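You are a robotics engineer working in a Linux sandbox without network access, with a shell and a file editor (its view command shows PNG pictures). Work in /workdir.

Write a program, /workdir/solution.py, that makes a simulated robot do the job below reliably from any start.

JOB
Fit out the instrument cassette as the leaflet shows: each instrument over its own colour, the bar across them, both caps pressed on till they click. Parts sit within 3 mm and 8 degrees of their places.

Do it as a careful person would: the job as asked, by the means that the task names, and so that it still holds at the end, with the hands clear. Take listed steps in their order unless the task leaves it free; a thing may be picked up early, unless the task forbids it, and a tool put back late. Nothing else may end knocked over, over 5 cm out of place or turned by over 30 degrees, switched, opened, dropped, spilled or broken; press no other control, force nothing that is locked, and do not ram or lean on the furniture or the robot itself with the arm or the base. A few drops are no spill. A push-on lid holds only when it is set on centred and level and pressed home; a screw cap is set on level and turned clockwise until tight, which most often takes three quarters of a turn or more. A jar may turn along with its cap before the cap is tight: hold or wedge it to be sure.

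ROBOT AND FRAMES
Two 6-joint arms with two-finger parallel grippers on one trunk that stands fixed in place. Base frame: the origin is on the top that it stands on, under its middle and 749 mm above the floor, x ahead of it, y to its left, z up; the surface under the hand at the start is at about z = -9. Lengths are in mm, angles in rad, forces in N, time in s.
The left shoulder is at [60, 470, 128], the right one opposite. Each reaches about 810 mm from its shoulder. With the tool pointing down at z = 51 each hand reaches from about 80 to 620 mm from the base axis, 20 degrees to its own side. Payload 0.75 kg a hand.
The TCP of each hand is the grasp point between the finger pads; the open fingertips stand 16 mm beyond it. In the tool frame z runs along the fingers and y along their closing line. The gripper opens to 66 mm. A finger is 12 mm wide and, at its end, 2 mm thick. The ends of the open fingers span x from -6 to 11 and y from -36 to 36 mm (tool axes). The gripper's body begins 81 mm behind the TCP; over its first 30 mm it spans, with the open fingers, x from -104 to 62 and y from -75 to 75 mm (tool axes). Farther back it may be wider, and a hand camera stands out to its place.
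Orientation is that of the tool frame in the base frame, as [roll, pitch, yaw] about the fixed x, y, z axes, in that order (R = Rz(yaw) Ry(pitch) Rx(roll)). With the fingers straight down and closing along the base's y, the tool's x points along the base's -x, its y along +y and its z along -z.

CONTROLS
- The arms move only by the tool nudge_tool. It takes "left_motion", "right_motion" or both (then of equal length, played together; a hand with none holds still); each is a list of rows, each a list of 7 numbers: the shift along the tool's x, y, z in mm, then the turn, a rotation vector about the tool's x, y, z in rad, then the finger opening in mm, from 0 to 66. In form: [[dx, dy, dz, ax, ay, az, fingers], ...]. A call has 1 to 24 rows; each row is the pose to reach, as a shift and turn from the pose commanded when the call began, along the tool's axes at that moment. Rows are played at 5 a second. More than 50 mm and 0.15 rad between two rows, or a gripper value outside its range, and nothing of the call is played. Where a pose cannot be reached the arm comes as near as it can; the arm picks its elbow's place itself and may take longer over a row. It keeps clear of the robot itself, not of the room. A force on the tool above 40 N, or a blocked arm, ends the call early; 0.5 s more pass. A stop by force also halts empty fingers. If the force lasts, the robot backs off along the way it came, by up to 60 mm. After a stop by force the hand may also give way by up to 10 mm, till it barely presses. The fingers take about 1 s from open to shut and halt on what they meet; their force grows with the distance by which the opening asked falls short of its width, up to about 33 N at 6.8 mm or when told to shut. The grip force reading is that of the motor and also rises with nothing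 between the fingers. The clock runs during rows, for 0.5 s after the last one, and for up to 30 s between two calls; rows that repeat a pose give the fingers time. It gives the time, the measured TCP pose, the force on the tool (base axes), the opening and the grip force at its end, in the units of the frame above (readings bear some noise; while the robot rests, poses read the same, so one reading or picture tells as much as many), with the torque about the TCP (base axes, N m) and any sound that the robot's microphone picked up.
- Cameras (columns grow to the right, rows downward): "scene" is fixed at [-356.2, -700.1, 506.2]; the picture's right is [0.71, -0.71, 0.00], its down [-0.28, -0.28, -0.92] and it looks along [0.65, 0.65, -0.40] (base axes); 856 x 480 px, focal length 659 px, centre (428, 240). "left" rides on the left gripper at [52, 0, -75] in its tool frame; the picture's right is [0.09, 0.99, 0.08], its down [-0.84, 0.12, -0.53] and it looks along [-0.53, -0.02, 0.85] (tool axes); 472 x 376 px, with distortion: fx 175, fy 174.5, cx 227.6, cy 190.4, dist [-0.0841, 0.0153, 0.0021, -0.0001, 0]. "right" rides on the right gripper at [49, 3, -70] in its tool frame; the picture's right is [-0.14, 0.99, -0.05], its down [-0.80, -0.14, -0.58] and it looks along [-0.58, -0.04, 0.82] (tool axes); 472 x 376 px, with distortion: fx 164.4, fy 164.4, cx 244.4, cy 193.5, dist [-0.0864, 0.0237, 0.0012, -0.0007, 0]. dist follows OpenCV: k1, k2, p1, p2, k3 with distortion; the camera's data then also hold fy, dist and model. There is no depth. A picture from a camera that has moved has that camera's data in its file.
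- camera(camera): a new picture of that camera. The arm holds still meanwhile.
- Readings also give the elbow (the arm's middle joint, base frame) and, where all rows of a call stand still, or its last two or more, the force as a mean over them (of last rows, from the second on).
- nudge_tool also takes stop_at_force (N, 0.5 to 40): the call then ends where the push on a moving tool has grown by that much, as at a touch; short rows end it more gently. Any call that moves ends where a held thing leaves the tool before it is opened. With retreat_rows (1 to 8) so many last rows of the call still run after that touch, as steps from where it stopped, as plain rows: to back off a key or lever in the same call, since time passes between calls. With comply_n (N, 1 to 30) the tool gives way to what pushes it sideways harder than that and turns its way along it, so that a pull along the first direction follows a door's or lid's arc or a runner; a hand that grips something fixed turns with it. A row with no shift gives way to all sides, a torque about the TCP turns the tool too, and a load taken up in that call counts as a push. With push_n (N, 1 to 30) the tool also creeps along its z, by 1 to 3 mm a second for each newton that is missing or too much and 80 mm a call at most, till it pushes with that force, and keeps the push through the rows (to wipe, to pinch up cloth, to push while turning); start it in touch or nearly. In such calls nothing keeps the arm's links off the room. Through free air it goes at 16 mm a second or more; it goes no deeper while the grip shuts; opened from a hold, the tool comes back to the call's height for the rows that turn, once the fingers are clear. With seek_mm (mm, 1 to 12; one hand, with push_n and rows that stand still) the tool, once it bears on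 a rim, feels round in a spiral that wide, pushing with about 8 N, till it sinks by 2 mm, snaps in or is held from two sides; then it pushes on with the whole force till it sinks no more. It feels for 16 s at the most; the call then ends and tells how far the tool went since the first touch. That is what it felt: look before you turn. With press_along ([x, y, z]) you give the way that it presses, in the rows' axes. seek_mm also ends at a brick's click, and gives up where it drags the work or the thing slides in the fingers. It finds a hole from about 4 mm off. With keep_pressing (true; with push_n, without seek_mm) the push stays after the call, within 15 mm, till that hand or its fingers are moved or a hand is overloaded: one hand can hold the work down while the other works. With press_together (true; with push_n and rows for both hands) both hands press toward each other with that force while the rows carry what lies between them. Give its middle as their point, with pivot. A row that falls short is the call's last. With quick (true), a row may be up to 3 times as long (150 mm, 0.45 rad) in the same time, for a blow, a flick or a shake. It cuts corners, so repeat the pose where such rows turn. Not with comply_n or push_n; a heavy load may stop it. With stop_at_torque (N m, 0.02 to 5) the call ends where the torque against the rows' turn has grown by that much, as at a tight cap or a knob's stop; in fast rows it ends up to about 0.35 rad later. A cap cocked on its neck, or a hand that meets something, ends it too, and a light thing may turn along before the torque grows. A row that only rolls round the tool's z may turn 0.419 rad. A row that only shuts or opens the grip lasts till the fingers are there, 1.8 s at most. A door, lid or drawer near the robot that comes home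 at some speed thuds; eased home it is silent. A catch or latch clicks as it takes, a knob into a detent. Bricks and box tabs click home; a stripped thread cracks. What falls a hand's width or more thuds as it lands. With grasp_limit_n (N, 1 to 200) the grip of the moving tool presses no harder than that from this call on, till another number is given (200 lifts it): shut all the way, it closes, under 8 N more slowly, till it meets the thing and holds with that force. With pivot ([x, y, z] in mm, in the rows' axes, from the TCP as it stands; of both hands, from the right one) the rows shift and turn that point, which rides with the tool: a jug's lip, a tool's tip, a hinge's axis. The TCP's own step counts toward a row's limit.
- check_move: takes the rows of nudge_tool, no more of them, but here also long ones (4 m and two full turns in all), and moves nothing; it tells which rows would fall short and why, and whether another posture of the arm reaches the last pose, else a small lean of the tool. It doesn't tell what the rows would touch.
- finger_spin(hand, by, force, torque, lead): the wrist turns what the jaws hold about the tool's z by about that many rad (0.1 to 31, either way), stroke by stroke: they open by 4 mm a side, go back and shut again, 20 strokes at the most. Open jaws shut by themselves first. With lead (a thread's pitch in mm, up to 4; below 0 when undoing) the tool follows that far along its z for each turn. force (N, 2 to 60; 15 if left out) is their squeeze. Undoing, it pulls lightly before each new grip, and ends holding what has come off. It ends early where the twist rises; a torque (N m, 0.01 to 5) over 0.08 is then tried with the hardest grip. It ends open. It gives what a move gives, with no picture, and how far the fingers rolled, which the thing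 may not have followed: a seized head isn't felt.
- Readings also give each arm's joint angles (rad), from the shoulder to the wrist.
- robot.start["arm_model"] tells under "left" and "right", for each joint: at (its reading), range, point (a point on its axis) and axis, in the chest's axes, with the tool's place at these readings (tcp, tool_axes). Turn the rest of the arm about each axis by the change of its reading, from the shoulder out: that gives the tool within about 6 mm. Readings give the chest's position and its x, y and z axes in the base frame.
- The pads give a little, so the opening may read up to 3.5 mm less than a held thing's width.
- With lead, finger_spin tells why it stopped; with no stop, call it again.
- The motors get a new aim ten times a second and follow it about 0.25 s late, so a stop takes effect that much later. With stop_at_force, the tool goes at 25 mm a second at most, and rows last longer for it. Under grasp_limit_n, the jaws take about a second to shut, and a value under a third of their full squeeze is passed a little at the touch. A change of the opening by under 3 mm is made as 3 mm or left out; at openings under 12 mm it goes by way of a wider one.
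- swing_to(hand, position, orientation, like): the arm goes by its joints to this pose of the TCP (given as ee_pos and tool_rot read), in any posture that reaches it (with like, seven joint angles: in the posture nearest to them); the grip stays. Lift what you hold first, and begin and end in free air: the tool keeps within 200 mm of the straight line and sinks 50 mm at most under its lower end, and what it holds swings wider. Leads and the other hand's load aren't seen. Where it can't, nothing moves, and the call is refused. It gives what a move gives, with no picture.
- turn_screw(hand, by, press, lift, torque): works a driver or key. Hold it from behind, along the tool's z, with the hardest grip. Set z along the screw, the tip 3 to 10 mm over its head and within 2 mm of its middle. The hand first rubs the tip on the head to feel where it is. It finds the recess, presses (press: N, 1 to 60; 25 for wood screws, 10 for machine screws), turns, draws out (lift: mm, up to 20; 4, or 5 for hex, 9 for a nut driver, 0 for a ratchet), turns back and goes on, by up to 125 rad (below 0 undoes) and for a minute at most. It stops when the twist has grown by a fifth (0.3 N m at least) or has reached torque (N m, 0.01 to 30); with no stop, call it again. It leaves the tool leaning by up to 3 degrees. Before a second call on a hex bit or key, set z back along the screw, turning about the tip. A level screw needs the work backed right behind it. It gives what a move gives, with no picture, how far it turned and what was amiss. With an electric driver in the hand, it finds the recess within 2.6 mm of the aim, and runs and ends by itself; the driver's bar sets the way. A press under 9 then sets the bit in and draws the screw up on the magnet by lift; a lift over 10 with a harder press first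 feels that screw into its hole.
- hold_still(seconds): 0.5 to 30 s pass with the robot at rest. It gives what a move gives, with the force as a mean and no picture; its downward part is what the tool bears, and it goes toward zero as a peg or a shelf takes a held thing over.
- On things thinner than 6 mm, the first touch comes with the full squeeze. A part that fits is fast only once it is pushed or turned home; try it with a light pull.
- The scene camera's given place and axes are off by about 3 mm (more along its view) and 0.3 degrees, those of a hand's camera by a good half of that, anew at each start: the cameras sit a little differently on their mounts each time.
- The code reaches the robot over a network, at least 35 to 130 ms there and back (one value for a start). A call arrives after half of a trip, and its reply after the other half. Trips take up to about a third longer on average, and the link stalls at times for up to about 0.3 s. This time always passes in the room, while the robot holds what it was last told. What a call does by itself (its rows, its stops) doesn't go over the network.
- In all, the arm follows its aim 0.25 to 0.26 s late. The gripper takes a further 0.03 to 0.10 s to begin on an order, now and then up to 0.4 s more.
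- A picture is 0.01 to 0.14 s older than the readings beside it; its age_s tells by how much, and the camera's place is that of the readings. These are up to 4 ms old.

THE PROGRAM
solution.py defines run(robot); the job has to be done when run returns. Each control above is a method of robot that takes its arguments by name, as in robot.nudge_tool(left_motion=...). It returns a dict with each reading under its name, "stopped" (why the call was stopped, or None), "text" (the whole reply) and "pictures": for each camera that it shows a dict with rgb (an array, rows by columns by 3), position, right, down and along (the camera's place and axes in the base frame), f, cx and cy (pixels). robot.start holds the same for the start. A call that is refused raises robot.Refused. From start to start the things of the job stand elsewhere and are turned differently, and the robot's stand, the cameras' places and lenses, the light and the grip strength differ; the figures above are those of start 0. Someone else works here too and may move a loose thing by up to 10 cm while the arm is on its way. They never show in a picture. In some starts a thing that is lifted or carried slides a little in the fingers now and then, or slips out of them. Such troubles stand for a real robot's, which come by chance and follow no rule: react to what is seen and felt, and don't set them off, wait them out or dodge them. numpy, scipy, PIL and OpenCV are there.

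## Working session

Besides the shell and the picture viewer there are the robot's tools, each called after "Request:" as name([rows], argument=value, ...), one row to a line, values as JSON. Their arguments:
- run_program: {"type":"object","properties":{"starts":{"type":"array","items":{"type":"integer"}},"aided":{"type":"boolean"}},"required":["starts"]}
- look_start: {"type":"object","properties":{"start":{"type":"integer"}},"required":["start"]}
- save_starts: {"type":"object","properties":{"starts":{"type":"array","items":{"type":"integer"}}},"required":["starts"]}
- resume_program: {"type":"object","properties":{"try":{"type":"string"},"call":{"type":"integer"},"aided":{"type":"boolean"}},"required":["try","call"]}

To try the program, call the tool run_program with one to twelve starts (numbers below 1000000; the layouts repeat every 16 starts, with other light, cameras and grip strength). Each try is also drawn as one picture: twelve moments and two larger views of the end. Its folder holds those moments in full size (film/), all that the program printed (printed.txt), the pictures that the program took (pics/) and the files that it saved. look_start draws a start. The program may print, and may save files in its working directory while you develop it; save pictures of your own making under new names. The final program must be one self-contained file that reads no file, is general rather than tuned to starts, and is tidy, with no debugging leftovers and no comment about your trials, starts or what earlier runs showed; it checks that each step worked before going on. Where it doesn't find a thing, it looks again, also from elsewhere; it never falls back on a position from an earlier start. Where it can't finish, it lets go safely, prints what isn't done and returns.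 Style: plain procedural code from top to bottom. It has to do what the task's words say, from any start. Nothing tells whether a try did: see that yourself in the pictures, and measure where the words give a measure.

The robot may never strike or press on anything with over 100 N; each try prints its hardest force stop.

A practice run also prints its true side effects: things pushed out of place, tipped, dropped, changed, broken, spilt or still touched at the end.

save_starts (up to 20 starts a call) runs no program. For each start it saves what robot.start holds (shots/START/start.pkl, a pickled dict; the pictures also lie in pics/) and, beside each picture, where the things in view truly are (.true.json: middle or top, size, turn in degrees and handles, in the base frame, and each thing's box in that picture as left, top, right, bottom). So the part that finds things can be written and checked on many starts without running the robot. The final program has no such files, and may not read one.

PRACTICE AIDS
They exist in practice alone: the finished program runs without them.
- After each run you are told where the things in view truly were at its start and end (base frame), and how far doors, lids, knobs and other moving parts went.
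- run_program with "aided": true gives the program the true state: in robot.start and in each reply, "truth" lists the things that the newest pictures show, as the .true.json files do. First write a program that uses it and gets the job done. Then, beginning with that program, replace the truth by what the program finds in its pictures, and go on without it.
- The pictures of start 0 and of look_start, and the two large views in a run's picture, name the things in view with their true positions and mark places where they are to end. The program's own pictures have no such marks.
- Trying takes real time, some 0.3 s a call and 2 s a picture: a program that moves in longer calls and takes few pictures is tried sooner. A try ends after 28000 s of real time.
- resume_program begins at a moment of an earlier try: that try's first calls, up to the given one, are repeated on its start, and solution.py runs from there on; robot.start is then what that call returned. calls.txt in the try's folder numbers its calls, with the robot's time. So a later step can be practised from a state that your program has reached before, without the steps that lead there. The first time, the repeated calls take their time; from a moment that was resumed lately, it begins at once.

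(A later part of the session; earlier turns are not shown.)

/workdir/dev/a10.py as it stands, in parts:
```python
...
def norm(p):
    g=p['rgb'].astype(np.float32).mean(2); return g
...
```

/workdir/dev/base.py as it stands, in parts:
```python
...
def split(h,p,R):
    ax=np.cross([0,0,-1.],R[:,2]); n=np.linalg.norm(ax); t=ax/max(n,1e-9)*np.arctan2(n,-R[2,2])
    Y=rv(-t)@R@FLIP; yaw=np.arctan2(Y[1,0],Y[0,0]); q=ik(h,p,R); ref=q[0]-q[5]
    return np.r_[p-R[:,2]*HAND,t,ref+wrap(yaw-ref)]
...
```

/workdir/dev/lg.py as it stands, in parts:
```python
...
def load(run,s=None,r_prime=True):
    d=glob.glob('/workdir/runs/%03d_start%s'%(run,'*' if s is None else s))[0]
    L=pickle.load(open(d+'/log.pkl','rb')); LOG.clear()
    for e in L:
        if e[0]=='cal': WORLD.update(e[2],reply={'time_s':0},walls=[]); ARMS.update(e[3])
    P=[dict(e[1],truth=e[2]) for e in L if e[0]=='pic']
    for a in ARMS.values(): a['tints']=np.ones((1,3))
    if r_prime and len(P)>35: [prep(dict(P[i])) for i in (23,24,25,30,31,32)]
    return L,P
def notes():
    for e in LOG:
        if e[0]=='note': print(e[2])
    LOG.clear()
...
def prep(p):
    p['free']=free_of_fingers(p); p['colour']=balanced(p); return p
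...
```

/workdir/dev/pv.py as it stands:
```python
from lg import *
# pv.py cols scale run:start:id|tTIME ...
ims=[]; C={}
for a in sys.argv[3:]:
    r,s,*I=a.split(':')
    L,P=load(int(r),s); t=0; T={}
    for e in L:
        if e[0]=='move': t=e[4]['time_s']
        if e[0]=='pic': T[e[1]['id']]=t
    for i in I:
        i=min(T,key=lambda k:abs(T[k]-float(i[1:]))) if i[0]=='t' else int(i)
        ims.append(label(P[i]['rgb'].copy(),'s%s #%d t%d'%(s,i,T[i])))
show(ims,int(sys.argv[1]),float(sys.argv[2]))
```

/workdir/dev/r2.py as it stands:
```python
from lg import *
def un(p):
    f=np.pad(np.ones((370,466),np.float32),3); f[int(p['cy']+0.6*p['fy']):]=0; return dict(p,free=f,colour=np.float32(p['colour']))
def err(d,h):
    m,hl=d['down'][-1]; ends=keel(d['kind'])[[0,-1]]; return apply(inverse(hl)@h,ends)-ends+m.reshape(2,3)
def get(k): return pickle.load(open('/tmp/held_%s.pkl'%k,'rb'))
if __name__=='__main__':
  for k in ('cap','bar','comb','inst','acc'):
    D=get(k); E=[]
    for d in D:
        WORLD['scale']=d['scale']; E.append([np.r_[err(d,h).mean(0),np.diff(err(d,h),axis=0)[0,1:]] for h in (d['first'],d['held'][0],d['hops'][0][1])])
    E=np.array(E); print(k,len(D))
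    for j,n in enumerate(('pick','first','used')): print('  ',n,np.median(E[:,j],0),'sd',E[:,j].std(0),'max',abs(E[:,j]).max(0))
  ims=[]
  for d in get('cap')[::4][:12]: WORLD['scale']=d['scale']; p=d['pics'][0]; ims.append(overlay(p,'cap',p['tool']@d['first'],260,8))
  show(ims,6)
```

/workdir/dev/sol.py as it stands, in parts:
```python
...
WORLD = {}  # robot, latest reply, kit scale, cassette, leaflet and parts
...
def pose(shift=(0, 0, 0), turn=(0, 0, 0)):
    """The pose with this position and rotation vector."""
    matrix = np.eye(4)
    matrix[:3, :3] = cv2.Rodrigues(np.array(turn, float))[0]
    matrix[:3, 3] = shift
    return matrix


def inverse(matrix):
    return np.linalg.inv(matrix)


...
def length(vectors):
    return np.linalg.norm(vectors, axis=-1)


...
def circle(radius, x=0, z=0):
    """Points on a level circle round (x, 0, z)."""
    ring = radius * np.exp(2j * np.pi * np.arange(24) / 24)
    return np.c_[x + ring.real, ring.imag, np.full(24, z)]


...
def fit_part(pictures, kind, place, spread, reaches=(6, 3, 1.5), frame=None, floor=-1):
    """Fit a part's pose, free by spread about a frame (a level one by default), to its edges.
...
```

View /workdir/v/a.png

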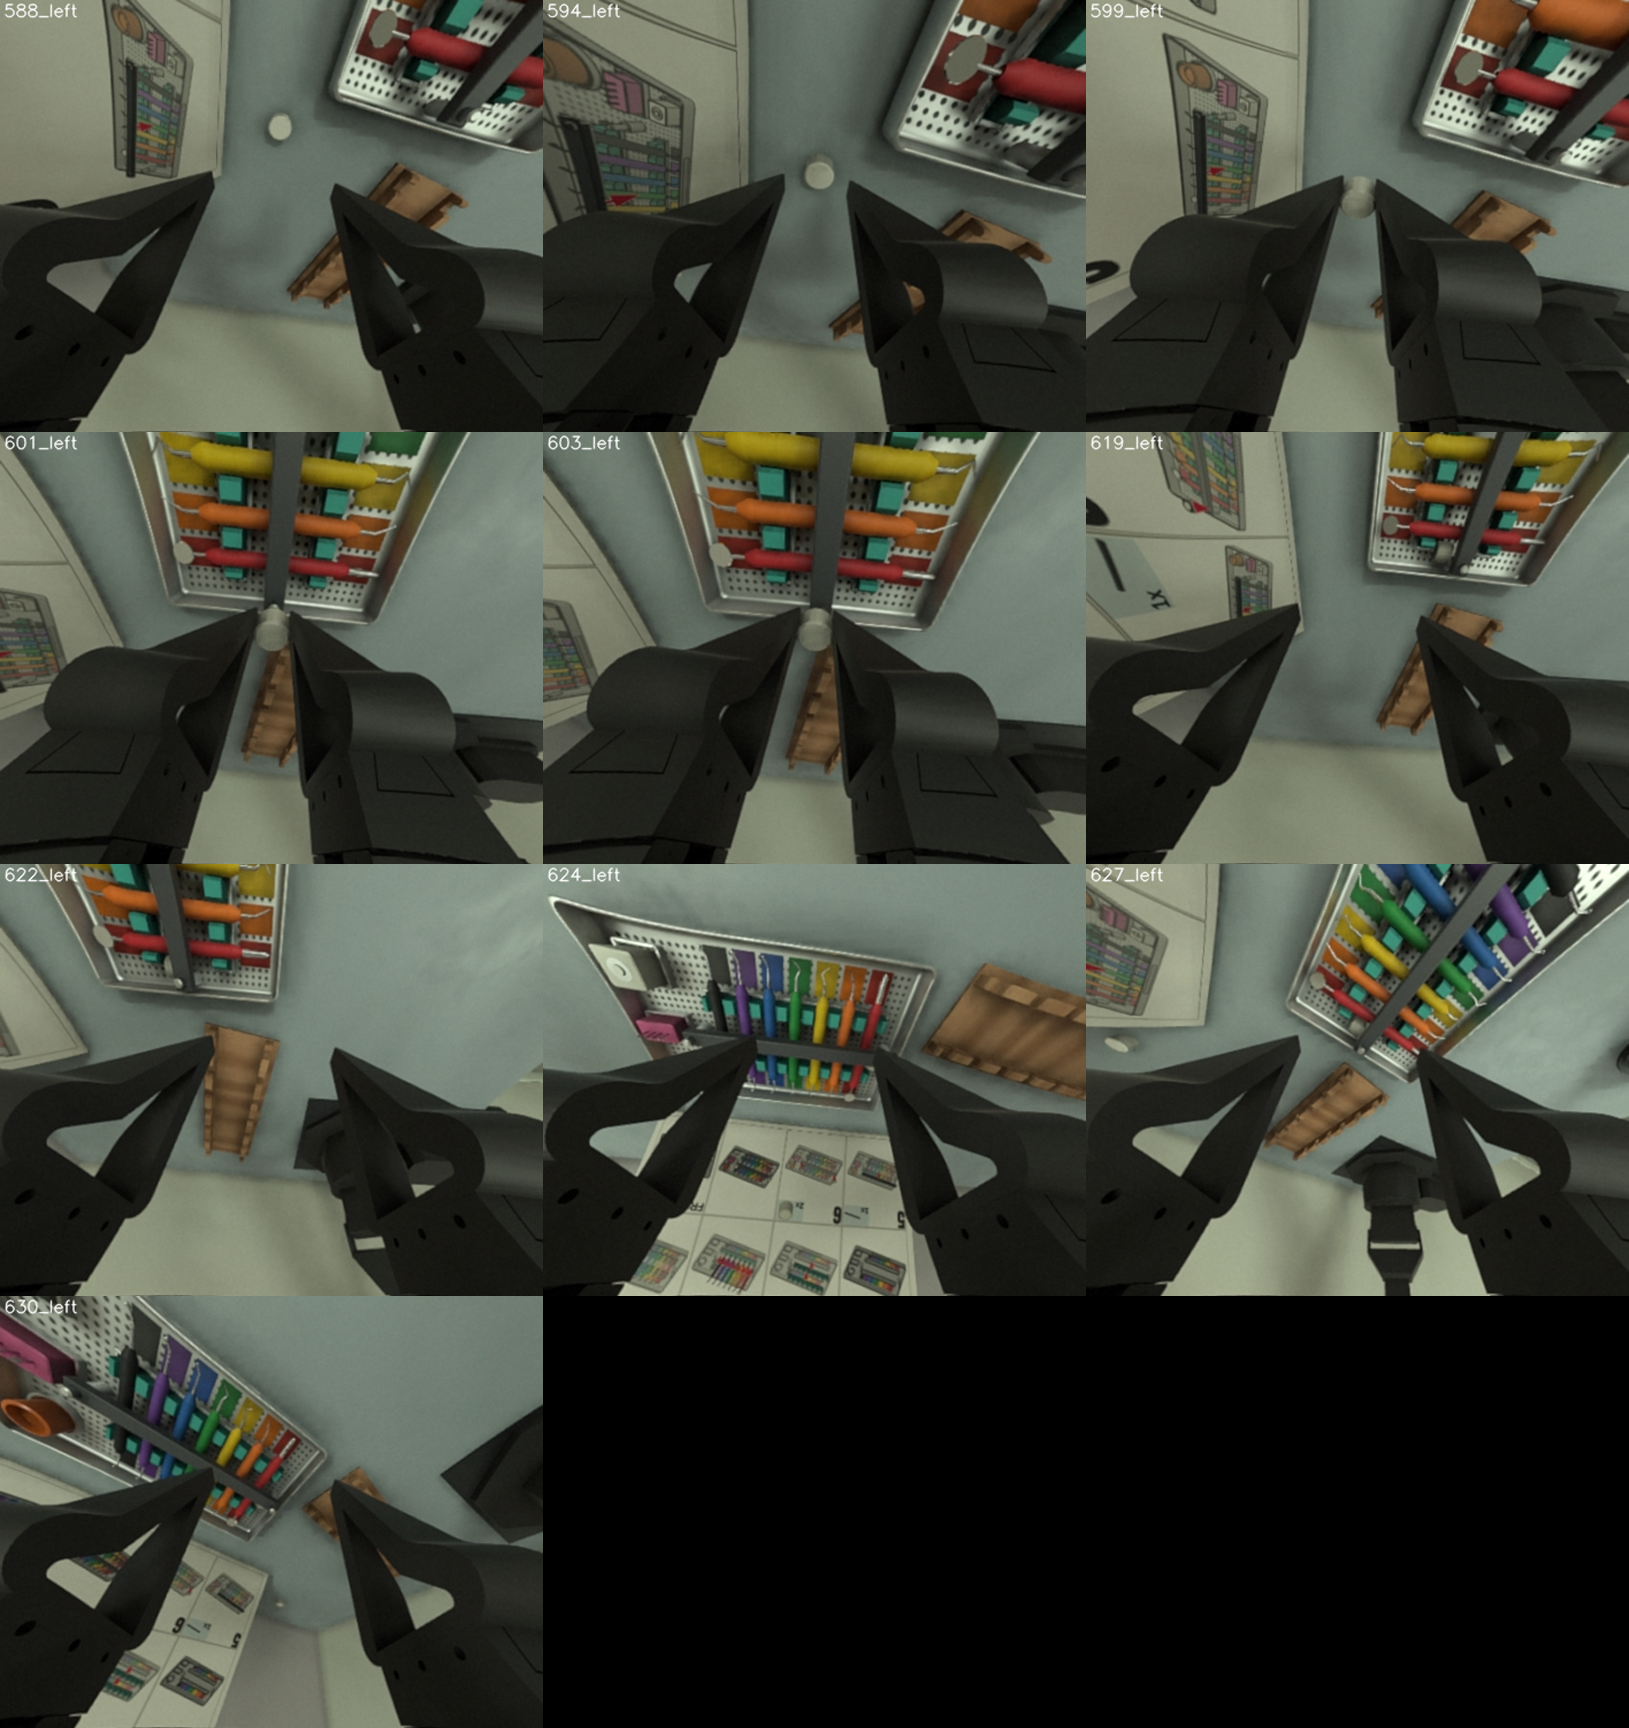

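```bash
cd /workdir/dev; python3 pv.py 4 0.8 36:67:0:1:2:3; python3 - <<'EOF'
from lg import *
L,P=load(36,67)
for p in P:
    print(p['id'],p['position'],[ (t['centre'],t.get('turn')) for t in p['truth'] if 'cassette' in t['name']])
for e in L:
    if e[0]=='move': print(e[4]['time_s'],e[1],e[4][e[1]+'_ee_pos'],e[4][e[1]+'_force'])
EOF
```

```text
0 [254.2  75.1 189. ] [([358.0, 60.0, 22.0], None)]
1 [280.9 201.9 117.8] [([358.0, 60.0, 22.0], None)]
2 [206.3 198.4 111.3] [([313.0, 80.0, 22.0], None)]
3 [321.1 206.4 100.7] [([315.0, 97.0, 22.0], None)]
3.0 left [320.6, 368.6, 201.3] [11.5, -6.4, 4.7]
7.4 right [320.1, -370.5, 203.4] [10.4, 6.1, 4.1]
10.9 left [300.2, 78.0, 117.4] [-8.1, 14.0, -0.9]
13.1 left [330.9, 197.9, 49.1] [10.1, -11.1, -2.8]
16.9 left [242.1, 146.4, 54.6] [11.7, -10.7, 18.5]
20.8 left [265.9, 197.0, 36.8] [-8.1, 8.7, -0.3]
22.2 left [265.9, 197.0, 36.8] [-9.6, 7.6, -0.1]
23.4 left [265.9, 197.0, 36.8] [-8.4, 7.8, 0.1]
24.6 left [265.9, 197.0, 36.8] [-8.3, 8.3, 0.2]
25.8 right [320.3, -370.4, 203.4] [9.0, 4.3, 3.6]
28.0 right [319.1, -370.9, 264.3] [-7.5, -2.7, -8.2]
29.2 right [319.1, -370.9, 264.4] [-7.9, -2.3, -7.8]
31.4 right [318.2, -372.4, 328.5] [-9.5, -3.3, -10.1]
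32.6 right [318.2, -372.4, 328.5] [-8.7, -2.2, -10.1]
34.8 right [307.6, -375.1, 391.8] [-10.2, -2.7, -13.5]
```

View /workdir/v/a.png

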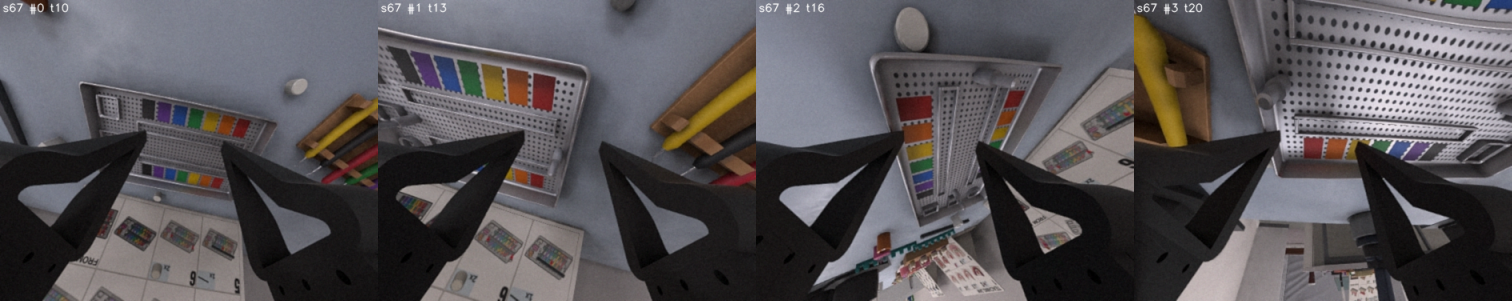

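```bash
cd /workdir; python3 - <<'EOF'
import glob,re,numpy as np
R=[];NC=[]
for f in sorted(glob.glob('runs/0[23]*_start*/notes.txt')):
    T=open(f).read().split('misfits')[0]
    k=0
    for l in T.split('\n'):
        m=re.match(r'\d+ cal (\d+) \(array\(\[(.*?)\]\), array\(\[(.*?)\]\), (\d+)\) (\d+) (\S+) (\S+)',l)
        if m:
            d=[float(x) for x in m[3].split(',')]
            R.append((f[5:17],int(m[1]),k,d[0],d[1]-d[0],int(m[4]),int(m[5]),float(m[6]),float(m[7]))); k+=1
        if 'no cassette' in l: NC.append((f[5:17],l.split()[-1]))
print(len(R),'runs',len({r[0] for r in R}),NC)
A=np.array([r[1:] for r in R],float)
for name,sel in (('first',A[:,1]==0),('rest',A[:,1]>0)):
    print(name,sel.sum())
    for j,n in zip(range(2,8),'doubt margin cells fit scale table'.split()): print('  ',n,np.percentile(A[sel,j],[0,2,10,50,90,98,100]).round(2))
for r in R:
    if r[3]>5 or r[4]<8: print(r)
EOF
```

```text
882 runs 50 [('025_start20/', '2'), ('033_start36/', '2'), ('034_start61/', '0'), ('034_start61/', '1'), ('034_start72/', '0'), ('036_start67/', '1'), ('036_start67/', '2')]
first 50
   doubt [-45.   -43.04 -42.1  -38.   -29.   -24.66  41.  ]
   margin [ 1.  10.8 25.4 45.  60.1 66.1 71. ]
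   cells [136.  180.1 241.6 334.  480.2 506.1 511. ]
   fit [ 89.   168.38 210.9  280.   421.2  437.26 450.  ]
   scale [0.   0.   0.   0.01 1.   1.   1.  ]
   table [-3.031e+01 -9.140e+00 -1.810e+00  1.000e-02  2.000e-02  5.700e-01
  1.370e+00]
rest 832
   doubt [-54. -50. -46. -37. -21.  -8.  86.]
   margin [ 1.   20.   24.1  36.   56.   72.38 81.  ]
   cells [131.   210.86 265.   375.   505.   547.38 585.  ]
   fit [115.   172.62 225.1  337.5  431.9  463.   480.  ]
   scale [-2.57  0.24  0.71  1.35  3.1   4.23  6.45]
   table [-1.37500e+01 -8.40000e+00 -6.67000e+00  4.80000e-01  1.33000e+00
  2.52000e+00  3.01557e+03]
('036_start67/', 0, 0, 41.0, 1.0, 136, 89, 0.94, -30.31)
('036_start67/', 3, 1, 86.0, 1.0, 254, 135, -2.57, 3015.57)
```

```bash
cd /workdir; awk '/==== disp/{f=1} /==== bur/{f=0} f' runs/036_start73/notes.txt | grep -E "plan|settle|grip|lies|SETB|near|over" | cut -c1-120; python3 - <<'EOF'
import glob,re,numpy as np
R=[]
for f in sorted(glob.glob('runs/03[3-6]_start*/notes.txt')):
    for l in open(f):
        m=re.match(r'\d+ cassette (\d+) \(array\(\[(.*?)\]\), array\(\[(.*?)\]\), (\d+)\) \[np.int64\((\d+)\)\] \[(.*?)\]',l)
        if m:
            d=[float(x) for x in m[3].split(',')]
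            R.append((f[5:17],int(m[1]),d[0],d[1]-d[0],int(m[4]),int(m[5]),np.linalg.norm([float(x) for x in m[6].split()])))
A=np.array([r[2:] for r in R],float); print(len(A))
for j,n in enumerate('doubt margin cells fit moved'.split()): print('  ',n,np.percentile(A[:,j],[0,.5,2,10,50,90,98,100]).round(2))
for r in R:
    if r[2]>0 or r[3]<6: print(r)
EOF
cd dev; cat r1.py
```

```text
487 over 109 [-0.28  1.38 -0.  ] 0.93
487 plan right 9.47 [-7.25  0.   28.62] [ 0.45  0.26 -0.85] [-0.89  0.   -0.45]
496 near 110 [ 1.35 -0.44  0.04] 0.79
497 settle 1 [-0.26 -0.41 -0.19]
498 settle 1 [-0.49 -0.5  -1.37]
500 grip 25.5 25.9 [ 0.89 -0.41  1.42]
1087
   doubt [-53. -42. -39. -32. -19.  -8.  -3.   2.]
   margin [ 4.    7.43 10.   14.   22.   38.   49.   75.  ]
   cells [ 32.    42.    54.    86.   174.   270.4  329.28 428.  ]
   fit [ 20.    29.01  40.    64.   151.   227.4  285.28 357.  ]
   moved [0.01 0.06 0.08 0.15 0.31 0.59 1.38 6.81]
('033_start42/', 147, 1.0, 8.0, 122, 109, np.float64(0.406201920231798))
('034_start61/', 172, 2.0, 7.0, 120, 112, np.float64(1.776879286839711))
('036_start76/', 129, -0.0, 4.0, 85, 83, np.float64(1.0084641788382966))
from lg import *
D=[]
for d in sorted(glob.glob('/workdir/runs/03[34]*')):
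    r=int(d.split('/')[-1][:3]); s=d.split('start')[1]; L,P=load(r,s); cur=None
    for i,e in enumerate(L):
        if e[0]=='note':
            w=e[2].replace('[',' ').replace(']',' ').split()
            if w[0]=='grip': cur=dict(name='%d:%s'%(r,s),scale=WORLD['scale'],pics=[],hops=[],down=[],held=[]); D.append(cur)
            if w[0]=='held': x=np.array(w[2:8],float)/(1,1,1,1000,1000,1000); ch=L[i+1][0]=='note'
            if w[0]=='hop': cur['hops'].append((np.array(w[4:10],float),cur['held'][-1]))
            if w[0]=='down': cur['down'].append((np.array(w[1:7],float),cur['held'][-1]))
        if e[0]=='fit' and e[4]=='held':
            p=P[e[1]]; h=inverse(p['tool'])@e[3]; cur['held'].append(h); cur['kind']=e[2]
            if not cur['pics']:
                f=pose((0,0,14)); cur['first']=f@inverse(pose(x[:3],x[3:]))@inverse(f)@h if ch else h
            if len(cur['pics'])<4: p=prep(dict(p,truth=None,hops=len(cur['hops']))); p['colour']=p['colour'].astype(np.float16); del p['free']; cur['pics'].append(p)
D=[d for d in D if d['down']]
for k in ('cap','bar','comb','inst','acc'): pickle.dump([d for d in D if k==('inst' if d['kind'] in INSTRUMENTS else 'acc' if d['kind'] in POCKETS else d['kind'])],open('/tmp/held_%s.pkl'%k,'wb'))
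```

```bash
cd /workdir/dev; grep -n "camera" ../runs/035_start73/calls.txt | awk '$2>470 && $2<560' | tr '\n' ';'; ls ../runs/035_start73/pics/*.png | sed 's/.*\///' | sort -n | awk -F_ '$1>390 && $1<480' | tr '\n' ' '
```

```text
369:369 477.3 s camera;376:376 481.1 s camera;383:383 493.5 s camera;386:386 501.3 s camera;388:388 504.9 s camera;390:390 508.6 s camera;392:392 511.2 s camera;398:398 518.7 s camera;405:405 522.4 s camera;413:413 537.8 s camera;416:416 545.6 s camera;418:418 549.3 s camera;420:420 552.9 s camera;422:422 555.5 s camera;393_left.png 395_left.png 409_right.png 416_right.png 423_right.png 427_right.png 429_right.png 431_right.png 433_right.png 439_right.png 446_right.png 455_right.png 458_right.png 460_right.png 462_right.png 465_right.png 471_right.png 
```

```bash
cd /workdir/dev; cat > r3.py <<'EOF'
from lg import *
D=[]
for d in sorted(sum([glob.glob('/workdir/runs/%03d*'%int(a)) for a in sys.argv[1:]],[])):
    r=int(d.split('/')[-1][:3]); s=d.split('start')[1]
    if not glob.glob(d+'/log.pkl'): continue
    L,P=load(r,s); cur=None
    for i,e in enumerate(L):
        if e[0]=='note':
            w=e[2].replace('[',' ').replace(']',' ').split()
            if w[0]=='====': cur=None
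            if w[0]=='plan': plan=w[1:]
            if w[0]=='grip': cur=dict(name='%d:%s'%(r,s),scale=WORLD['scale'],pics=[],hops=[],down=[],held=[],ev=[],plan=plan,kind=None); D.append(cur)
            if cur is None: continue
            if w[0]=='held': x=np.array(w[2:8],float)/(1,1,1,1000,1000,1000); ch=L[i+1][0]=='note'
            if w[0]=='hop': cur['hops'].append((np.array(w[4:10],float),cur['held'][-1],float(w[12])))
            if w[0]=='down': cur['down'].append((np.array(w[1:7],float),cur['held'][-1]))
            if w[0] in('press','heard','check','SETBACK'): cur['ev'].append(w)
        if e[0]=='fit' and e[4]=='held':
            p=P[e[1]]; h=inverse(p['tool'])@e[3]; cur['held'].append(h); cur['kind']=e[2]
            if not cur['pics']:
                f=pose((0,0,14)); cur['first']=f@inverse(pose(x[:3],x[3:]))@inverse(f)@h if ch else h
            if len(cur['pics'])<4 and e[2]=='cap': p=prep(dict(p,truth=None,hops=len(cur['hops']))); p['colour']=p['colour'].astype(np.float16); del p['free']; cur['pics'].append(p)
pickle.dump([d for d in D if d['down'] and d['kind']=='cap'],open('/tmp/held_cap.pkl','wb'))
EOF
python3 r3.py 33 34 36; cat > r4.py <<'EOF'
from r2 import *
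for d in get('cap'):
    WORLD['scale']=d['scale']; e=err(d,d['first']).mean(0); u=d['down'][-1][0]; o=[]
    for w in d['ev']:
        if w[0]=='press': o.append('%.1f/%.0f'%(e[2]+float(w[4]),float(w[7])))
        elif w[0]=='heard': o.append('*')
        else: o.append('|'); break
    print(d['name'],d['plan'][0][0],'p%.1f'%np.arccos(-float(d['plan'][8])),len(d['hops']),'%4.1f %4.1f|%4.1f %4.1f'%(*e[:2],*u[:2]),'%.1f/%.0f'%(e[2],d['hops'][-1][2]),*o)
EOF
python3 r4.py
```

```text
33:34 l p0.0 1 -0.9 -0.1| 0.2 -0.1 2.0/6 0.7/16 * -0.9/18
33:34 l p2.1 1 -0.2 -0.2| 0.2  0.5 1.4/8 0.4/14 * -0.5/16
33:36 l p0.0 1 -1.3 -1.1| 0.3 -0.4 5.9/12 5.2/16 -0.1/14 -0.6/19 * -1.9/20
33:36 l p2.1 1 -0.3 -0.2| 0.1 -0.1 3.4/5 -0.2/13 -0.4/15 -0.2/15 -0.6/15 * -1.7/20
33:37 l p0.0 1 -2.2  0.6| 0.4  0.3 5.7/11 3.6/7 0.5/14 0.2/18 * -0.8/25
33:37 l p3.0 1  0.4 -0.3|-1.1 -0.2 1.9/6 0.8/18 * -0.2/19
33:39 l p2.6 1  0.0 -0.3|-0.6 -0.9 4.0/6 1.5/11 0.2/17 * -1.0/18
33:39 l p1.1 1 -0.6 -0.5|-0.3  0.4 1.3/7 * -0.0/15
33:40 l p1.0 1  0.1 -0.3| 0.7  0.5 3.9/6 0.7/11 0.2/18 -0.7/19 -1.2/21 -1.9/21 -3.5/23 -6.6/21 |
33:40 l p2.0 1 -0.2  0.8| 1.0  0.5 5.2/9 1.0/8 0.5/12 0.2/15 -0.1/17 * -1.1/18
33:42 l p0.0 1 -1.6  0.2|-0.7  0.2 6.5/11 1.4/7 0.5/12 * -0.4/14
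33:42 l p1.6 1  0.4 -0.1| 0.7  0.2 4.6/6 0.9/9 0.8/10 0.7/14 0.6/18 0.5/18 0.3/19 * -0.7/21
33:44 l p1.0 1  0.0 -0.9| 0.3  0.5 6.2/13 1.4/7 0.8/14 * -0.4/20
33:44 l p0.6 1 -0.5  0.5|-0.1  0.4 1.6/6 1.0/16 1.1/16 1.0/18 * 0.1/19
33:46 l p2.1 1  1.5 -0.8| 0.5 -0.1 6.6/13 5.2/18 0.9/11 0.5/13 -0.2/22 * -1.1/21
33:46 l p1.1 1  0.1 -1.1|-0.1 -0.5 5.8/7 5.4/13 0.2/9 0.1/11 -0.1/14 * -1.0/16
33:48 l p0.0 1  0.2  0.3| 0.7  0.4 5.6/18 0.9/9 0.6/14 0.4/18 * -0.9/19
33:48 l p1.1 1 -0.7 -0.2|-0.6  0.3 1.0/5 0.3/16 0.5/9 0.4/9 0.0/18 * -0.8/15
33:51 l p0.0 1 -1.0 -0.1| 0.4 -0.4 3.9/6 1.3/12 * -0.3/17
33:51 l p2.5 1  0.9  0.1|-0.3  0.1 2.4/8 1.5/12 1.0/13 1.0/15 -0.1/13 0.1/18 -0.0/18 -0.2/18 -0.5/20 * -1.6/22
33:57 l p1.0 1  0.7 -0.2| 1.1  0.5 5.6/13 0.1/7 -0.2/10 * -1.3/16
33:57 r p1.1 1 -0.2  0.1|-0.2  0.1 0.6/7 -0.2/15 * -1.2/15
33:65 l p2.5 1 -0.7  0.5| 0.7  0.4 5.3/10 -0.1/8 -0.6/14 -0.7/18 * -2.1/24
33:65 l p0.3 1  0.1 -0.2| 0.2 -0.2 0.8/6 -0.1/15 * -0.7/16
34:54 l p0.0 1 -0.7  0.5|-0.0  0.3 5.4/14 0.7/11 0.1/17 -0.1/20 * -1.1/23
34:54 l p0.1 1 -0.0  0.0| 0.3  0.0 0.5/11 0.2/17 0.0/19 * -0.7/22
34:61 l p0.5 1 -2.2 -1.6| 0.5  0.2 6.4/11 4.0/7 0.8/12 0.1/18 -0.8/19 -1.9/22 -3.2/22 |
34:61 l p2.1 1 -0.4  0.5|-0.3  0.4 1.4/6 0.4/16 -0.4/20 -0.6/22 -0.3/21 -0.5/24 -0.6/22 -1.9/24 -4.8/24 -7.2/26 -10.7/21 |
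34:61 l p2.7 1 -0.5 -0.3| 0.5  0.2 1.8/7 * -0.1/15
34:63 l p0.0 1 -1.6  0.4| 0.7  0.6 5.7/9 0.6/9 * -1.1/14
34:63 l p0.0 1 -1.5  0.1| 0.8  0.3 5.5/8 0.5/9 -0.6/14 -1.1/18 -1.8/19 -2.4/18 -2.8/22 -4.0/23 |
34:66 l p0.5 1 -0.9 -1.8| 0.1 -1.0 5.4/13 3.0/14 -0.1/16 -1.7/17 -4.8/16 |
34:66 l p2.6 1 -0.7  0.1|-0.7  0.0 2.3/7 -0.3/14 * -1.5/18
34:66 l p1.6 1 -0.5  2.0|-0.6  1.2 5.3/13 1.3/10 0.8/13 0.3/15 0.1/18 -0.6/18 * -2.2/18
34:69 l p1.0 1 -1.3 -3.2| 0.3 -0.5 5.8/13 4.5/14 0.2/14 -0.1/16 * -1.9/19
34:69 l p2.6 1  0.7  0.9|-0.6 -0.2 7.3/17 2.1/15 1.9/13 1.4/18 1.2/20 * 0.9/21
34:70 l p0.0 1 -1.4  1.1| 0.0  0.9 4.4/13 -0.3/12 -1.3/14 * -3.0/19
34:70 l p0.1 1 -2.3  2.1|-1.5  1.9 6.5/9 1.1/5 0.8/6 -0.8/13 -2.1/12 -2.0/9 -2.4/21 * -2.8/20
34:71 l p2.6 1  1.1  0.9|-0.3  0.2 7.1/7 6.1/12 1.4/13 0.6/18 -0.1/22 -0.6/24 * -1.2/25
34:71 l p1.1 1 -0.6 -0.2|-0.2  0.5 7.0/15 2.0/12 1.7/14 * 0.7/15
34:72 l p0.0 1 -0.4  0.4| 0.6  0.8 6.2/9 1.0/8 0.4/14 0.1/17 * -0.8/20
34:72 l p1.1 1  0.7 -0.0| 0.4 -0.5 6.7/8 6.5/12 6.3/14 5.7/17 0.2/12 0.2/13 * -0.5/17
34:79 l p0.0 1 -0.6 -0.2| 1.5  0.0 3.4/6 -0.3/15 * -1.9/23
34:79 l p1.6 1  0.4  1.1| 0.2  0.6 0.8/9 0.1/17 -0.7/17 -0.8/17 -1.2/17 * -2.2/20
36:73 l p1.0 1  0.7 -1.8| 1.1 -0.9 5.8/16 5.4/17 -0.1/13 * -1.3/15
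36:73 r p0.6 1 -1.8  0.7|-0.5 -0.2 7.1/10 6.1/11 5.1/12 3.8/14 -0.3/12 -0.7/17 -1.7/19 -1.9/22 -1.9/21 |
36:75 l p1.0 1 -0.8 -1.0| 0.4  0.2 6.4/9 4.4/15 0.1/12 -0.7/19 -1.1/19 -1.7/20 * -2.3/24
36:75 l p0.7 1 -1.6 -0.3| 0.1  2.2 2.2/7 1.3/13 1.3/14 0.4/15 0.0/17 -0.2/18 -0.4/20 -0.5/16 -0.8/22 -1.1/21 -1.4/22 -1.3/27 |
36:76 l p0.5 2 -1.5 -1.1| 0.2 -0.6 3.4/5 0.6/10 * -0.8/17
36:76 l p1.6 1  0.5  0.4|-0.3  0.7 1.9/6 0.0/10 0.1/13 -0.4/16 * -1.0/14
```

```bash
cd /workdir/dev; cat > r5.py <<'EOF'
from r2 import *
import sol
D=get('cap'); true_shape=sol.shape_of
def trial(rb,rs,zs,rt,rr,H,z0=0,spread=(1,0.3,1,0.03,0.025,0)):
    sol.shape_of=lambda k:[[np.vstack([circle(rb,z=z0),circle(rs,z=zs),circle(rt,z=H)])*WORLD['scale']],[circle(rr,z=H)*WORLD['scale']] if rr else []]
    R=[]
    for d in D:
        WORLD['scale']=d['scale']
        for p in d['pics'][:3]:
            p=un(p); t=p['tool']; place=t@d['first']
            b=fit_part([p],'cap',place,np.zeros(6),(1,))[1]
            pl,s=fit_part([p],'cap',place,spread,(3,1.5,1),frame=t@pose((0,0,14)))
            R.append(np.r_[WORLD['edges'][1][:5]*(1,1,1,1000,1000),b,s])
    R=np.array(R); print((rb,rs,zs,rt,rr,H,z0),'med',np.median(R,0),'sd',R.std(0)[:5])
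    return R
if __name__=='__main__':
  trial(9.8,9.6,15.4,9.6,9.5,15.5)
  trial(9.8,9.6,15.4,9.6,0,15.5)
  trial(9.8,9.6,15.4,9.6,8.5,15.5)
  trial(9.7,9.7,14.3,8.5,8.5,15.5)
  trial(9.7,9.7,14.3,8.5,0,15.5)
  trial(9.7,9.7,13.8,8.5,8.5,15)
  trial(9.7,9.7,13,8.5,8.5,14)
  trial(9.7,9.7,13,9,9,14)
  trial(9.5,9.5,13,8.7,8.7,14)
  trial(9.5,9.5,12,8.7,8.7,13)
EOF
time python3 r5.py; grep -h -A12 '"bar cap"' ../shots/0/pics/*scene.true.json | tr -d ' \n' | cut -c1-400; grep -n '"cap"' ../src/*.py | cut -c1-170
```

```text
(9.8, 9.6, 15.4, 9.6, 9.5, 15.5, 0) med [-0.75  0.07  1.45 -3.63 -9.99  0.54  0.72] sd [ 0.93  0.28  1.1  27.08 54.14]
(9.8, 9.6, 15.4, 9.6, 0, 15.5, 0) med [-0.95  0.06  1.8  -6.81 14.36  0.54  0.72] sd [ 0.8   0.29  0.91 27.5  35.43]
(9.8, 9.6, 15.4, 9.6, 8.5, 15.5, 0) med [ -0.18   0.03  -0.13  -9.62 -17.25   0.51   0.57] sd [ 0.95  0.26  1.06 21.75 41.64]
(9.7, 9.7, 14.3, 8.5, 8.5, 15.5, 0) med [  0.14  -0.    -0.81  -8.14 -16.33   0.51   0.6 ] sd [ 0.8   0.25  0.92 21.61 42.25]
(9.7, 9.7, 14.3, 8.5, 0, 15.5, 0) med [-0.68  0.03  0.99 -6.89 35.24  0.51  0.71] sd [ 0.74  0.26  1.07 29.12 34.07]
(9.7, 9.7, 13.8, 8.5, 8.5, 15, 0) med [ 0.22 -0.02 -1.26 -7.94 -8.76  0.5   0.6 ] sd [ 0.8   0.24  0.92 22.01 42.93]
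(9.7, 9.7, 13, 8.5, 8.5, 14, 0) med [ 0.49 -0.04 -2.13 -7.07  1.9   0.46  0.58] sd [ 0.79  0.25  0.94 23.98 46.89]
(9.7, 9.7, 13, 9, 9, 14, 0) med [ 0.19 -0.01 -1.37 -4.47  9.66  0.5   0.66] sd [ 0.84  0.25  1.06 28.24 57.45]
(9.5, 9.5, 13, 8.7, 8.7, 14, 0) med [ 0.77 -0.06 -2.48 -4.95 14.27  0.51  0.65] sd [ 0.86  0.24  1.04 21.97 50.9 ]
(9.5, 9.5, 12, 8.7, 8.7, 13, 0) med [ 1.1  -0.1  -3.42 -4.2  14.35  0.48  0.63] sd [ 0.86  0.24  1.08 23.73 55.92]
{"time_s":0.0,"things":[{"name":"instrumentcomb","centre":[418.0,-399.0,1.0],"size":[184.0,13.0,20.0],"yaw":33.0,"tilt":0,"foot_top_z":[-9.0,12.0],"box":[660,315,690,402]},{"name":"instrumentcomb","centre":[184.0,-121.0,1.0],"size":[184.0,13.0,20.0],"yaw":-99.0,"tilt":0,"foot_top_z":[-9.0,12.0],"box":[371,309,453,381]},{"name":"redmirror","centre":[300.0,365.0,10.0],"size":[15.0,156.0,11.0],"yaw":
../src/00_head.py:78:    "cap": Kind((19.4, 19.4, 15.5), (10, 65), (0.06, 0.24), (0.95, 4), (1.2, 0.6, -0.6)),
../src/00_head.py:82:WHITE, GREY, ROUND = ("dispenser", "cap"), ("bar", "black"), ("pot", "cap")
../src/00_head.py:88:MARKS = {"bar": (104, 0, 11.4), "bur holder": (0, 0, 33.5), "cap": (0, 0, 0),
../src/55_outline.py:30:    elif kind == "cap":
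../src/60_parts.py:72:        if kind in ("bar", "dispenser", "cap"):
../src/65_plan.py:15:    count, height = {"dispenser": (4, 12), "pot": (12, 13), "cap": (12, 3)}[kind]
../src/65_plan.py:21:    count = 1 if kind in INSTRUMENTS else {"dispenser": 4, "pot": 12, "cap": 12}.get(kind, 2)
../src/68_look.py:125:    if seat is not None and kind != "cap" and sits(kind, place, seat):
../src/70_handle.py:107:    heights = {"comb": RAIL_TOP, "bar": POST_TOP - BAR_SEAT, "cap": POST_TOP - CAP_SEAT}
../src/70_handle.py:145:        if kind != "cap":
../src/70_handle.py:170:    tool = pose(apply(part["place"], size_of("cap") * (0, 0, 1)) - tips_of(tool)) @ tool
../src/70_handle.py:212:    if part["kind"] == "cap":
../src/70_handle.py:217:    if part["kind"] == "cap" and WORLD["clicks"] > clicks:
../src/70_handle.py:221:    if part["kind"] == "cap":
../src/90_run.py:21:    steps += [("cap", (x, 0, CAP_SEAT)) for x in POSTS]
real	0m17.975s
user	0m17.595s
sys	0m0.135s
```

```bash
cd /workdir/dev; cat > r6.py <<'EOF'
from r2 import *
import sol
D=[d for d in get('cap') if len(d['hops'])==1]
def score(name,H):
    E=[];C=[];S=[]
    for d,h in zip(D,H):
        WORLD['scale']=d['scale']; e=err(d,h).mean(0); z=err(d,d['first']).mean(0)[2]
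        R=d['down'][-1][1][:3,:3]; ax=R.T@(0,1,0); ax=ax[:2]/length(ax[:2]); ax=np.array([[-ax[1],ax[0]],ax])
        E.append(np.r_[ax@e[:2],e[2]-z]); C.append(z>4.3)
    E=np.array(E);C=np.array(C); m=np.median(E[~C],0); r=length((E-m)[:,:2])
    print(name,'in: med',m,'sd',E[~C].std(0),'caught: med',np.median(E[C],0)[:2],'sd',E[C].std(0)[:2],'auc %.2f'%(r[C][:,None]>r[~C]).mean())
    return E,C
def trial(rb,rs,zs,rt,rr,H,spread):
    sol.shape_of=lambda k:[[np.vstack([circle(rb),circle(rs,z=zs),circle(rt,z=H)])*WORLD['scale']],[circle(rr,z=H)*WORLD['scale']] if rr else []]
    R=[];S=[]
    for d in D:
        WORLD['scale']=d['scale']; p=un(d['pics'][0]); t=p['tool']
        pl,s=fit_part([p],'cap',t@d['first'],spread,(3,1.5,1),frame=t@pose((0,0,14)))
        R.append(inverse(t)@pl); S.append(s)
    return score(str((rb,rs,zs,rt,rr,H,spread))+' s%.2f\n   '%np.median(S),R)
E,C=score('pick',[d['first'] for d in D]); score('used',[d['down'][-1][1] for d in D]); print(C.sum(),len(C))
for m in ((9.8,9.6,15.4,9.6,9.5,15.5),(9.7,9.7,14.3,8.5,8.5,15.5),(9.7,9.7,14.5,9,9,15.5),(9.7,9.7,14.3,8.5,0,15.5)):
  for sp in ((1,.3,.01,0,0,0),(.15,.3,.15,0,0,0),(1,.3,1,0,0,0)): trial(*m,sp)
EOF
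python3 r6.py
```

```text
pick in: med [0.23 0.   0.  ] sd [0.57 0.35 0.  ] caught: med [ 1.29 -0.24] sd [1.09 0.73] auc 0.86
used in: med [-0.26  0.1  -1.42] sd [0.56 0.5  0.98] caught: med [-0.11 -0.18] sd [0.57 0.68] auc 0.63
28 49
(9.8, 9.6, 15.4, 9.6, 9.5, 15.5, (1, 0.3, 0.01, 0, 0, 0)) s0.64
    in: med [ 0.48 -0.19  0.02] sd [0.68 0.44 0.17] caught: med [ 0.96 -0.13] sd [0.81 0.64] auc 0.65
(9.8, 9.6, 15.4, 9.6, 9.5, 15.5, (0.15, 0.3, 0.15, 0, 0, 0)) s0.65
    in: med [ 0.38 -0.17 -0.13] sd [0.61 0.44 0.15] caught: med [ 0.93 -0.11] sd [0.78 0.65] auc 0.69
(9.8, 9.6, 15.4, 9.6, 9.5, 15.5, (1, 0.3, 1, 0, 0, 0)) s0.66
    in: med [-0.38 -0.08 -1.99] sd [0.95 0.58 1.03] caught: med [-0.17 -0.05] sd [0.8  0.64] auc 0.44
(9.7, 9.7, 14.3, 8.5, 8.5, 15.5, (1, 0.3, 0.01, 0, 0, 0)) s0.61
    in: med [ 0.2  -0.23 -0.01] sd [0.56 0.48 0.11] caught: med [ 0.57 -0.21] sd [0.76 0.65] auc 0.70
(9.7, 9.7, 14.3, 8.5, 8.5, 15.5, (0.15, 0.3, 0.15, 0, 0, 0)) s0.61
    in: med [ 0.19 -0.24  0.02] sd [0.52 0.47 0.13] caught: med [ 0.79 -0.21] sd [0.76 0.65] auc 0.74
(9.7, 9.7, 14.3, 8.5, 8.5, 15.5, (1, 0.3, 1, 0, 0, 0)) s0.61
    in: med [ 0.21 -0.2   0.25] sd [0.58 0.46 0.93] caught: med [ 0.55 -0.22] sd [0.71 0.66] auc 0.65
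(9.7, 9.7, 14.5, 9, 9, 15.5, (1, 0.3, 0.01, 0, 0, 0)) s0.65
    in: med [ 0.31 -0.24 -0.01] sd [0.63 0.47 0.15] caught: med [ 0.66 -0.21] sd [0.75 0.65] auc 0.63
(9.7, 9.7, 14.5, 9, 9, 15.5, (0.15, 0.3, 0.15, 0, 0, 0)) s0.63
    in: med [ 0.21 -0.22 -0.03] sd [0.57 0.47 0.15] caught: med [ 0.75 -0.18] sd [0.75 0.66] auc 0.69
(9.7, 9.7, 14.5, 9, 9, 15.5, (1, 0.3, 1, 0, 0, 0)) s0.66
    in: med [-0.1  -0.17 -0.64] sd [0.72 0.52 0.98] caught: med [ 0.21 -0.16] sd [0.69 0.65] auc 0.52
(9.7, 9.7, 14.3, 8.5, 0, 15.5, (1, 0.3, 0.01, 0, 0, 0)) s0.63
    in: med [ 0.22 -0.07 -0.01] sd [0.6  0.5  0.16] caught: med [ 0.66 -0.14] sd [0.77 0.66] auc 0.68
(9.7, 9.7, 14.3, 8.5, 0, 15.5, (0.15, 0.3, 0.15, 0, 0, 0)) s0.63
    in: med [ 0.16 -0.13 -0.07] sd [0.54 0.48 0.14] caught: med [ 0.8  -0.09] sd [0.8  0.66] auc 0.73
(9.7, 9.7, 14.3, 8.5, 0, 15.5, (1, 0.3, 1, 0, 0, 0)) s0.65
    in: med [-0.23 -0.15 -1.51] sd [0.68 0.62 1.25] caught: med [0.17 0.  ] sd [0.68 0.66] auc 0.55
```

```bash
cd /workdir; python3 - <<'EOF'
import glob,re,numpy as np
np.set_printoptions(precision=1,suppress=True,linewidth=170)
F={}
for f in sorted(glob.glob('runs/03[0-6]_start*/notes.txt')):
    N=[l.replace('[',' ').replace(']',' ').split() for l in open(f)]
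    for i,w in enumerate(N):
        if len(w)<2: continue
        if w[1]=='====': kind=w[2]; n=0; hops=0
        if w[1]=='hop': hops+=1
        if w[1]=='held' and len(w)==11:
            x=np.array(w[3:11],float); ch=N[i+1][1]=='changed'
            k='inst' if kind in 'red orange yellow green blue purple black' else kind
            if n==0: F.setdefault(k,[]).append((f[5:17],x))
            elif ch and hops==0: print(f[5:17],kind,n,x[:6],w[9:])
            n+=1
for k,v in F.items():
    A=np.array([x for _,x in v]); m=np.median(A,0); sd=1.48*np.median(abs(A-m),0); print(k,len(A),m[:6],sd[:6],(100*m[6:]).round())
    for n,x in v:
        if np.any(abs(x-m)[[0,2,4]]>4*sd[[0,2,4]]) and x[7]-x[6]>.3: print('    ',n,x[:6],(100*x[6:]).round())
EOF
```

```text
031_start17/ cap 2 [ -0.1   0.1   0.8  11.  -77.7  -0. ] ['0.36', '0.49']
032_start35/ bar 1 [ -0.2  -0.    1.2 -36.8  -0.3  13.9] ['0.64', '0.77']
032_start35/ cap 2 [  1.   -0.9  -2.2 -81.7 -80.1   0. ] ['0.23', '0.55']
032_start35/ cap 3 [  -2.7   -0.4    2.7  -11.7 -120.9    0. ] ['0.32', '0.83']
032_start38/ dispenser 1 [  0.4   0.5  -0.7  -9.5 -42.8 -19.8] ['0.55', '0.74']
033_start36/ yellow 1 [ 0.1  0.2  1.3 -0.   3.4 -2.7] ['0.51', '0.71']
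033_start36/ dispenser 2 [-0.1 -0.4  0.8 -6.7  9.6 28.2] ['0.6', '0.78']
033_start36/ bur 1 [ 0.2  0.   1.6 -7.6 34.1  0.9] ['0.45', '0.73']
033_start36/ cap 1 [  0.7   0.   -1.1  -5.7 -39.9  -0. ] ['0.75', '0.89']
033_start37/ pot 1 [ 1.1 -0.2  0.9 29.4 62.  -0. ] ['0.37', '0.74']
033_start37/ cap 1 [-1.7 -0.3  0.3  9.1 79.7  0. ] ['0.45', '0.75']
033_start37/ cap 1 [ -0.9   0.1   0.6 -60.4 106.5  -0. ] ['0.55', '0.79']
033_start39/ comb 1 [ -1.7  -0.    0.    0.9 191.2 -18.3] ['0.43', '0.83']
033_start39/ yellow 1 [-0.1  0.5  0.2  0.  -3.  -1.1] ['0.6', '0.73']
033_start39/ cap 1 [  0.3  -0.1  -1.5 -17.7  68.6   0. ] ['0.56', '0.69']
033_start39/ cap 1 [ -0.7   0.1  -0.1 -15.6 -33.8  -0. ] ['0.72', '0.89']
033_start40/ comb 2 [ 0.2 -0.3 -0.1  2.2  7.8  2.5] ['0.65', '0.78']
033_start40/ cap 2 [   0.9    0.1   -1.1   17.1 -113.8    0. ] ['0.72', '0.87']
033_start40/ cap 1 [  0.2  -0.2   0.1 -22.6 -29.4  -0. ] ['0.7', '0.82']
033_start42/ bur 1 [-0.9 -0.2  4.5 11.7 20.4  2.7] ['0.31', '0.76']
033_start42/ bur 2 [-0.3 -0.1 -0.7 19.   2.9 10.3] ['0.55', '0.76']
033_start42/ cap 1 [-1.1  0.2  2.7  5.8 -9.8 -0. ] ['0.6', '0.75']
033_start44/ bur 1 [ 0.6  0.1  0.8  9.1 31.9  0.2] ['0.52', '0.71']
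033_start44/ cap 2 [  0.1  -0.1  -0.1 -21.4 -64.8   0. ] ['0.71', '0.84']
033_start46/ cap 2 [-0.4  0.3  1.4 -1.1 30.9 -0. ] ['0.67', '0.82']
033_start48/ cap 1 [  0.1  -0.3  -1.  -10.7 144.8   0. ] ['0.43', '0.63']
033_start48/ cap 1 [ 1.  -0.2 -1.2 -1.7 47.6  0. ] ['0.61', '0.74']
033_start51/ bur 1 [-0.  -0.1  1.8 -2.7 43.8 -0.7] ['0.47', '0.71']
033_start51/ cap 1 [  1.4   0.2  -1.3  12.6 -29.9   0. ] ['0.32', '0.74']
033_start57/ cap 1 [  0.6  -0.3   0.    5.6 -94.3  -0. ] ['0.59', '0.81']
033_start65/ yellow 2 [  0.1  -0.4   1.3  -0.  -17.    2.6] ['0.68', '0.81']
033_start65/ bur 2 [-0.2 -0.4 -0.3  8.8  6.6  6.7] ['0.44', '0.58']
033_start65/ cap 1 [  0.6  -0.   -0.2  26.5 -24.4   0. ] ['0.68', '0.84']
034_start54/ bar 1 [-0.1 -0.1  1.4 10.5 -1.3 -4. ] ['0.66', '0.79']
034_start54/ cap 1 [-0.2 -0.4  0.1 61.8 82.4 -0. ] ['0.51', '0.72']
034_start59/ bar 1 [-0.6  0.2 -3.5 13.  14.3 -2.9] ['0.6', '0.72']
034_start61/ cap 1 [ 1.2 -0.2 -1.1 16.5 22.5 -0. ] ['0.35', '0.52']
034_start63/ blue 1 [ 0.1 -0.   1.9 -0.  -1.5 -1.7] ['0.58', '0.76']
034_start63/ purple 1 [ 0.1 -0.1  1.5 -0.   6.5 -0.5] ['0.61', '0.81']
034_start63/ dispenser 1 [  0.7   0.1   1.1 -10.3  60.7  16.1] ['0.61', '0.78']
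034_start69/ comb 1 [ -1.1   0.1   1.2  -1.9 -31.7   4. ] ['0.75', '0.9']
034_start69/ dispenser 1 [ 0.5  0.2  1.4 -3.4 36.8  0.2] ['0.49', '0.73']
034_start69/ cap 1 [ -0.9   0.    1.9  -1.  112.8  -0. ] ['0.55', '0.81']
034_start70/ purple 1 [ 0.1  0.   1.  -0.   9.1  3.3] ['0.68', '0.81']
034_start70/ pot 1 [ -0.1  -0.2   1.4  -5.5 -21.4   0. ] ['0.44', '0.62']
034_start71/ cap 1 [  0.8  -0.1   0.9 -22.7  -4.7  -0. ] ['0.17', '0.77']
034_start72/ orange 2 [-0.3 -0.5  0.5 -0.  -7.7  0.2] ['0.6', '0.76']
034_start72/ purple 2 [-0.2  0.5  0.   0.  -9.9 -1. ] ['0.46', '0.62']
034_start72/ dispenser 2 [-0.4 -0.6  1.1 24.2 15.6 16.2] ['0.63', '0.8']
034_start72/ bur 1 [-0.  -0.2  1.2 12.4 25.2  8.4] ['0.49', '0.7']
034_start79/ comb 1 [-0.1  0.1  1.7  0.3 40.3  4.1] ['0.74', '0.87']
034_start79/ yellow 1 [0.1 0.3 1.1 0.  1.1 0.7] ['0.58', '0.73']
034_start79/ dispenser 1 [  1.1   0.2  -0.6 -27.1   5.4   0.4] ['0.62', '0.74']
034_start79/ cap 1 [ 0.2 -0.3 -1.  10.7 -4.9 -0. ] ['0.64', '0.8']
036_start73/ cap 1 [  1.2  -0.1  -1.2  10.8 -88.9   0. ] ['0.55', '0.69']
036_start75/ comb 1 [  0.3   0.    1.2  -5.6 -18.4   7.1] ['0.52', '0.87']
036_start75/ cap 1 [   0.     0.8    0.2 -173.7  -34.8   -0. ] ['0.43', '0.62']
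036_start76/ dispenser 1 [  0.8   0.6  -0.4 -24.5  21.3 -36.8] ['0.5', '0.65']
cap 62 [-1.4  0.1  2.4 -6.7 24.6  0. ] [ 0.9  0.2  1.3 25.3 66.8  0. ] [56. 70.]
comb 63 [-0.1 -0.   0.1  1.7  0.9 -0.3] [ 0.4  0.2  0.6 10.   3.7  4.6] [84. 91.]
inst 198 [ 0.1 -0.2 -1.2  0.  13.9 -0.9] [0.3 0.2 0.6 0.  8.  2.4] [77. 88.]
     032_start38/ [-0.1 -0.3 -0.  -0.  56.5  0.1] [42. 82.]
     032_start38/ [  1.4   0.3   1.5   0.   10.  -13.1] [45. 78.]
dispenser 31 [-0.3  0.1  0.1  1.1 37.5 -0.5] [ 0.6  0.4  0.7 13.9 20.8 13.3] [58. 73.]
bur 31 [-1.1  0.   1.8  2.  31.6  1.9] [0.4 0.1 0.6 4.2 9.5 6.8] [66. 76.]
pot 30 [ 0.3  0.  -0.2 -2.1  8.8  0. ] [0.4 0.2 0.5 4.6 6.6 0. ] [66. 75.]
     034_start63/ [-0.1 -0.   4.1  1.2  7.6  0. ] [15. 77.]
     034_start70/ [ 0.9  0.1  9.8 19.3 45.6 -0. ] [12. 69.]
bar 28 [-0.5  0.1  0.3  6.8 -2.7 -3.1] [ 0.5  0.2  0.6 22.1  2.6  9. ] [66. 85.]
```

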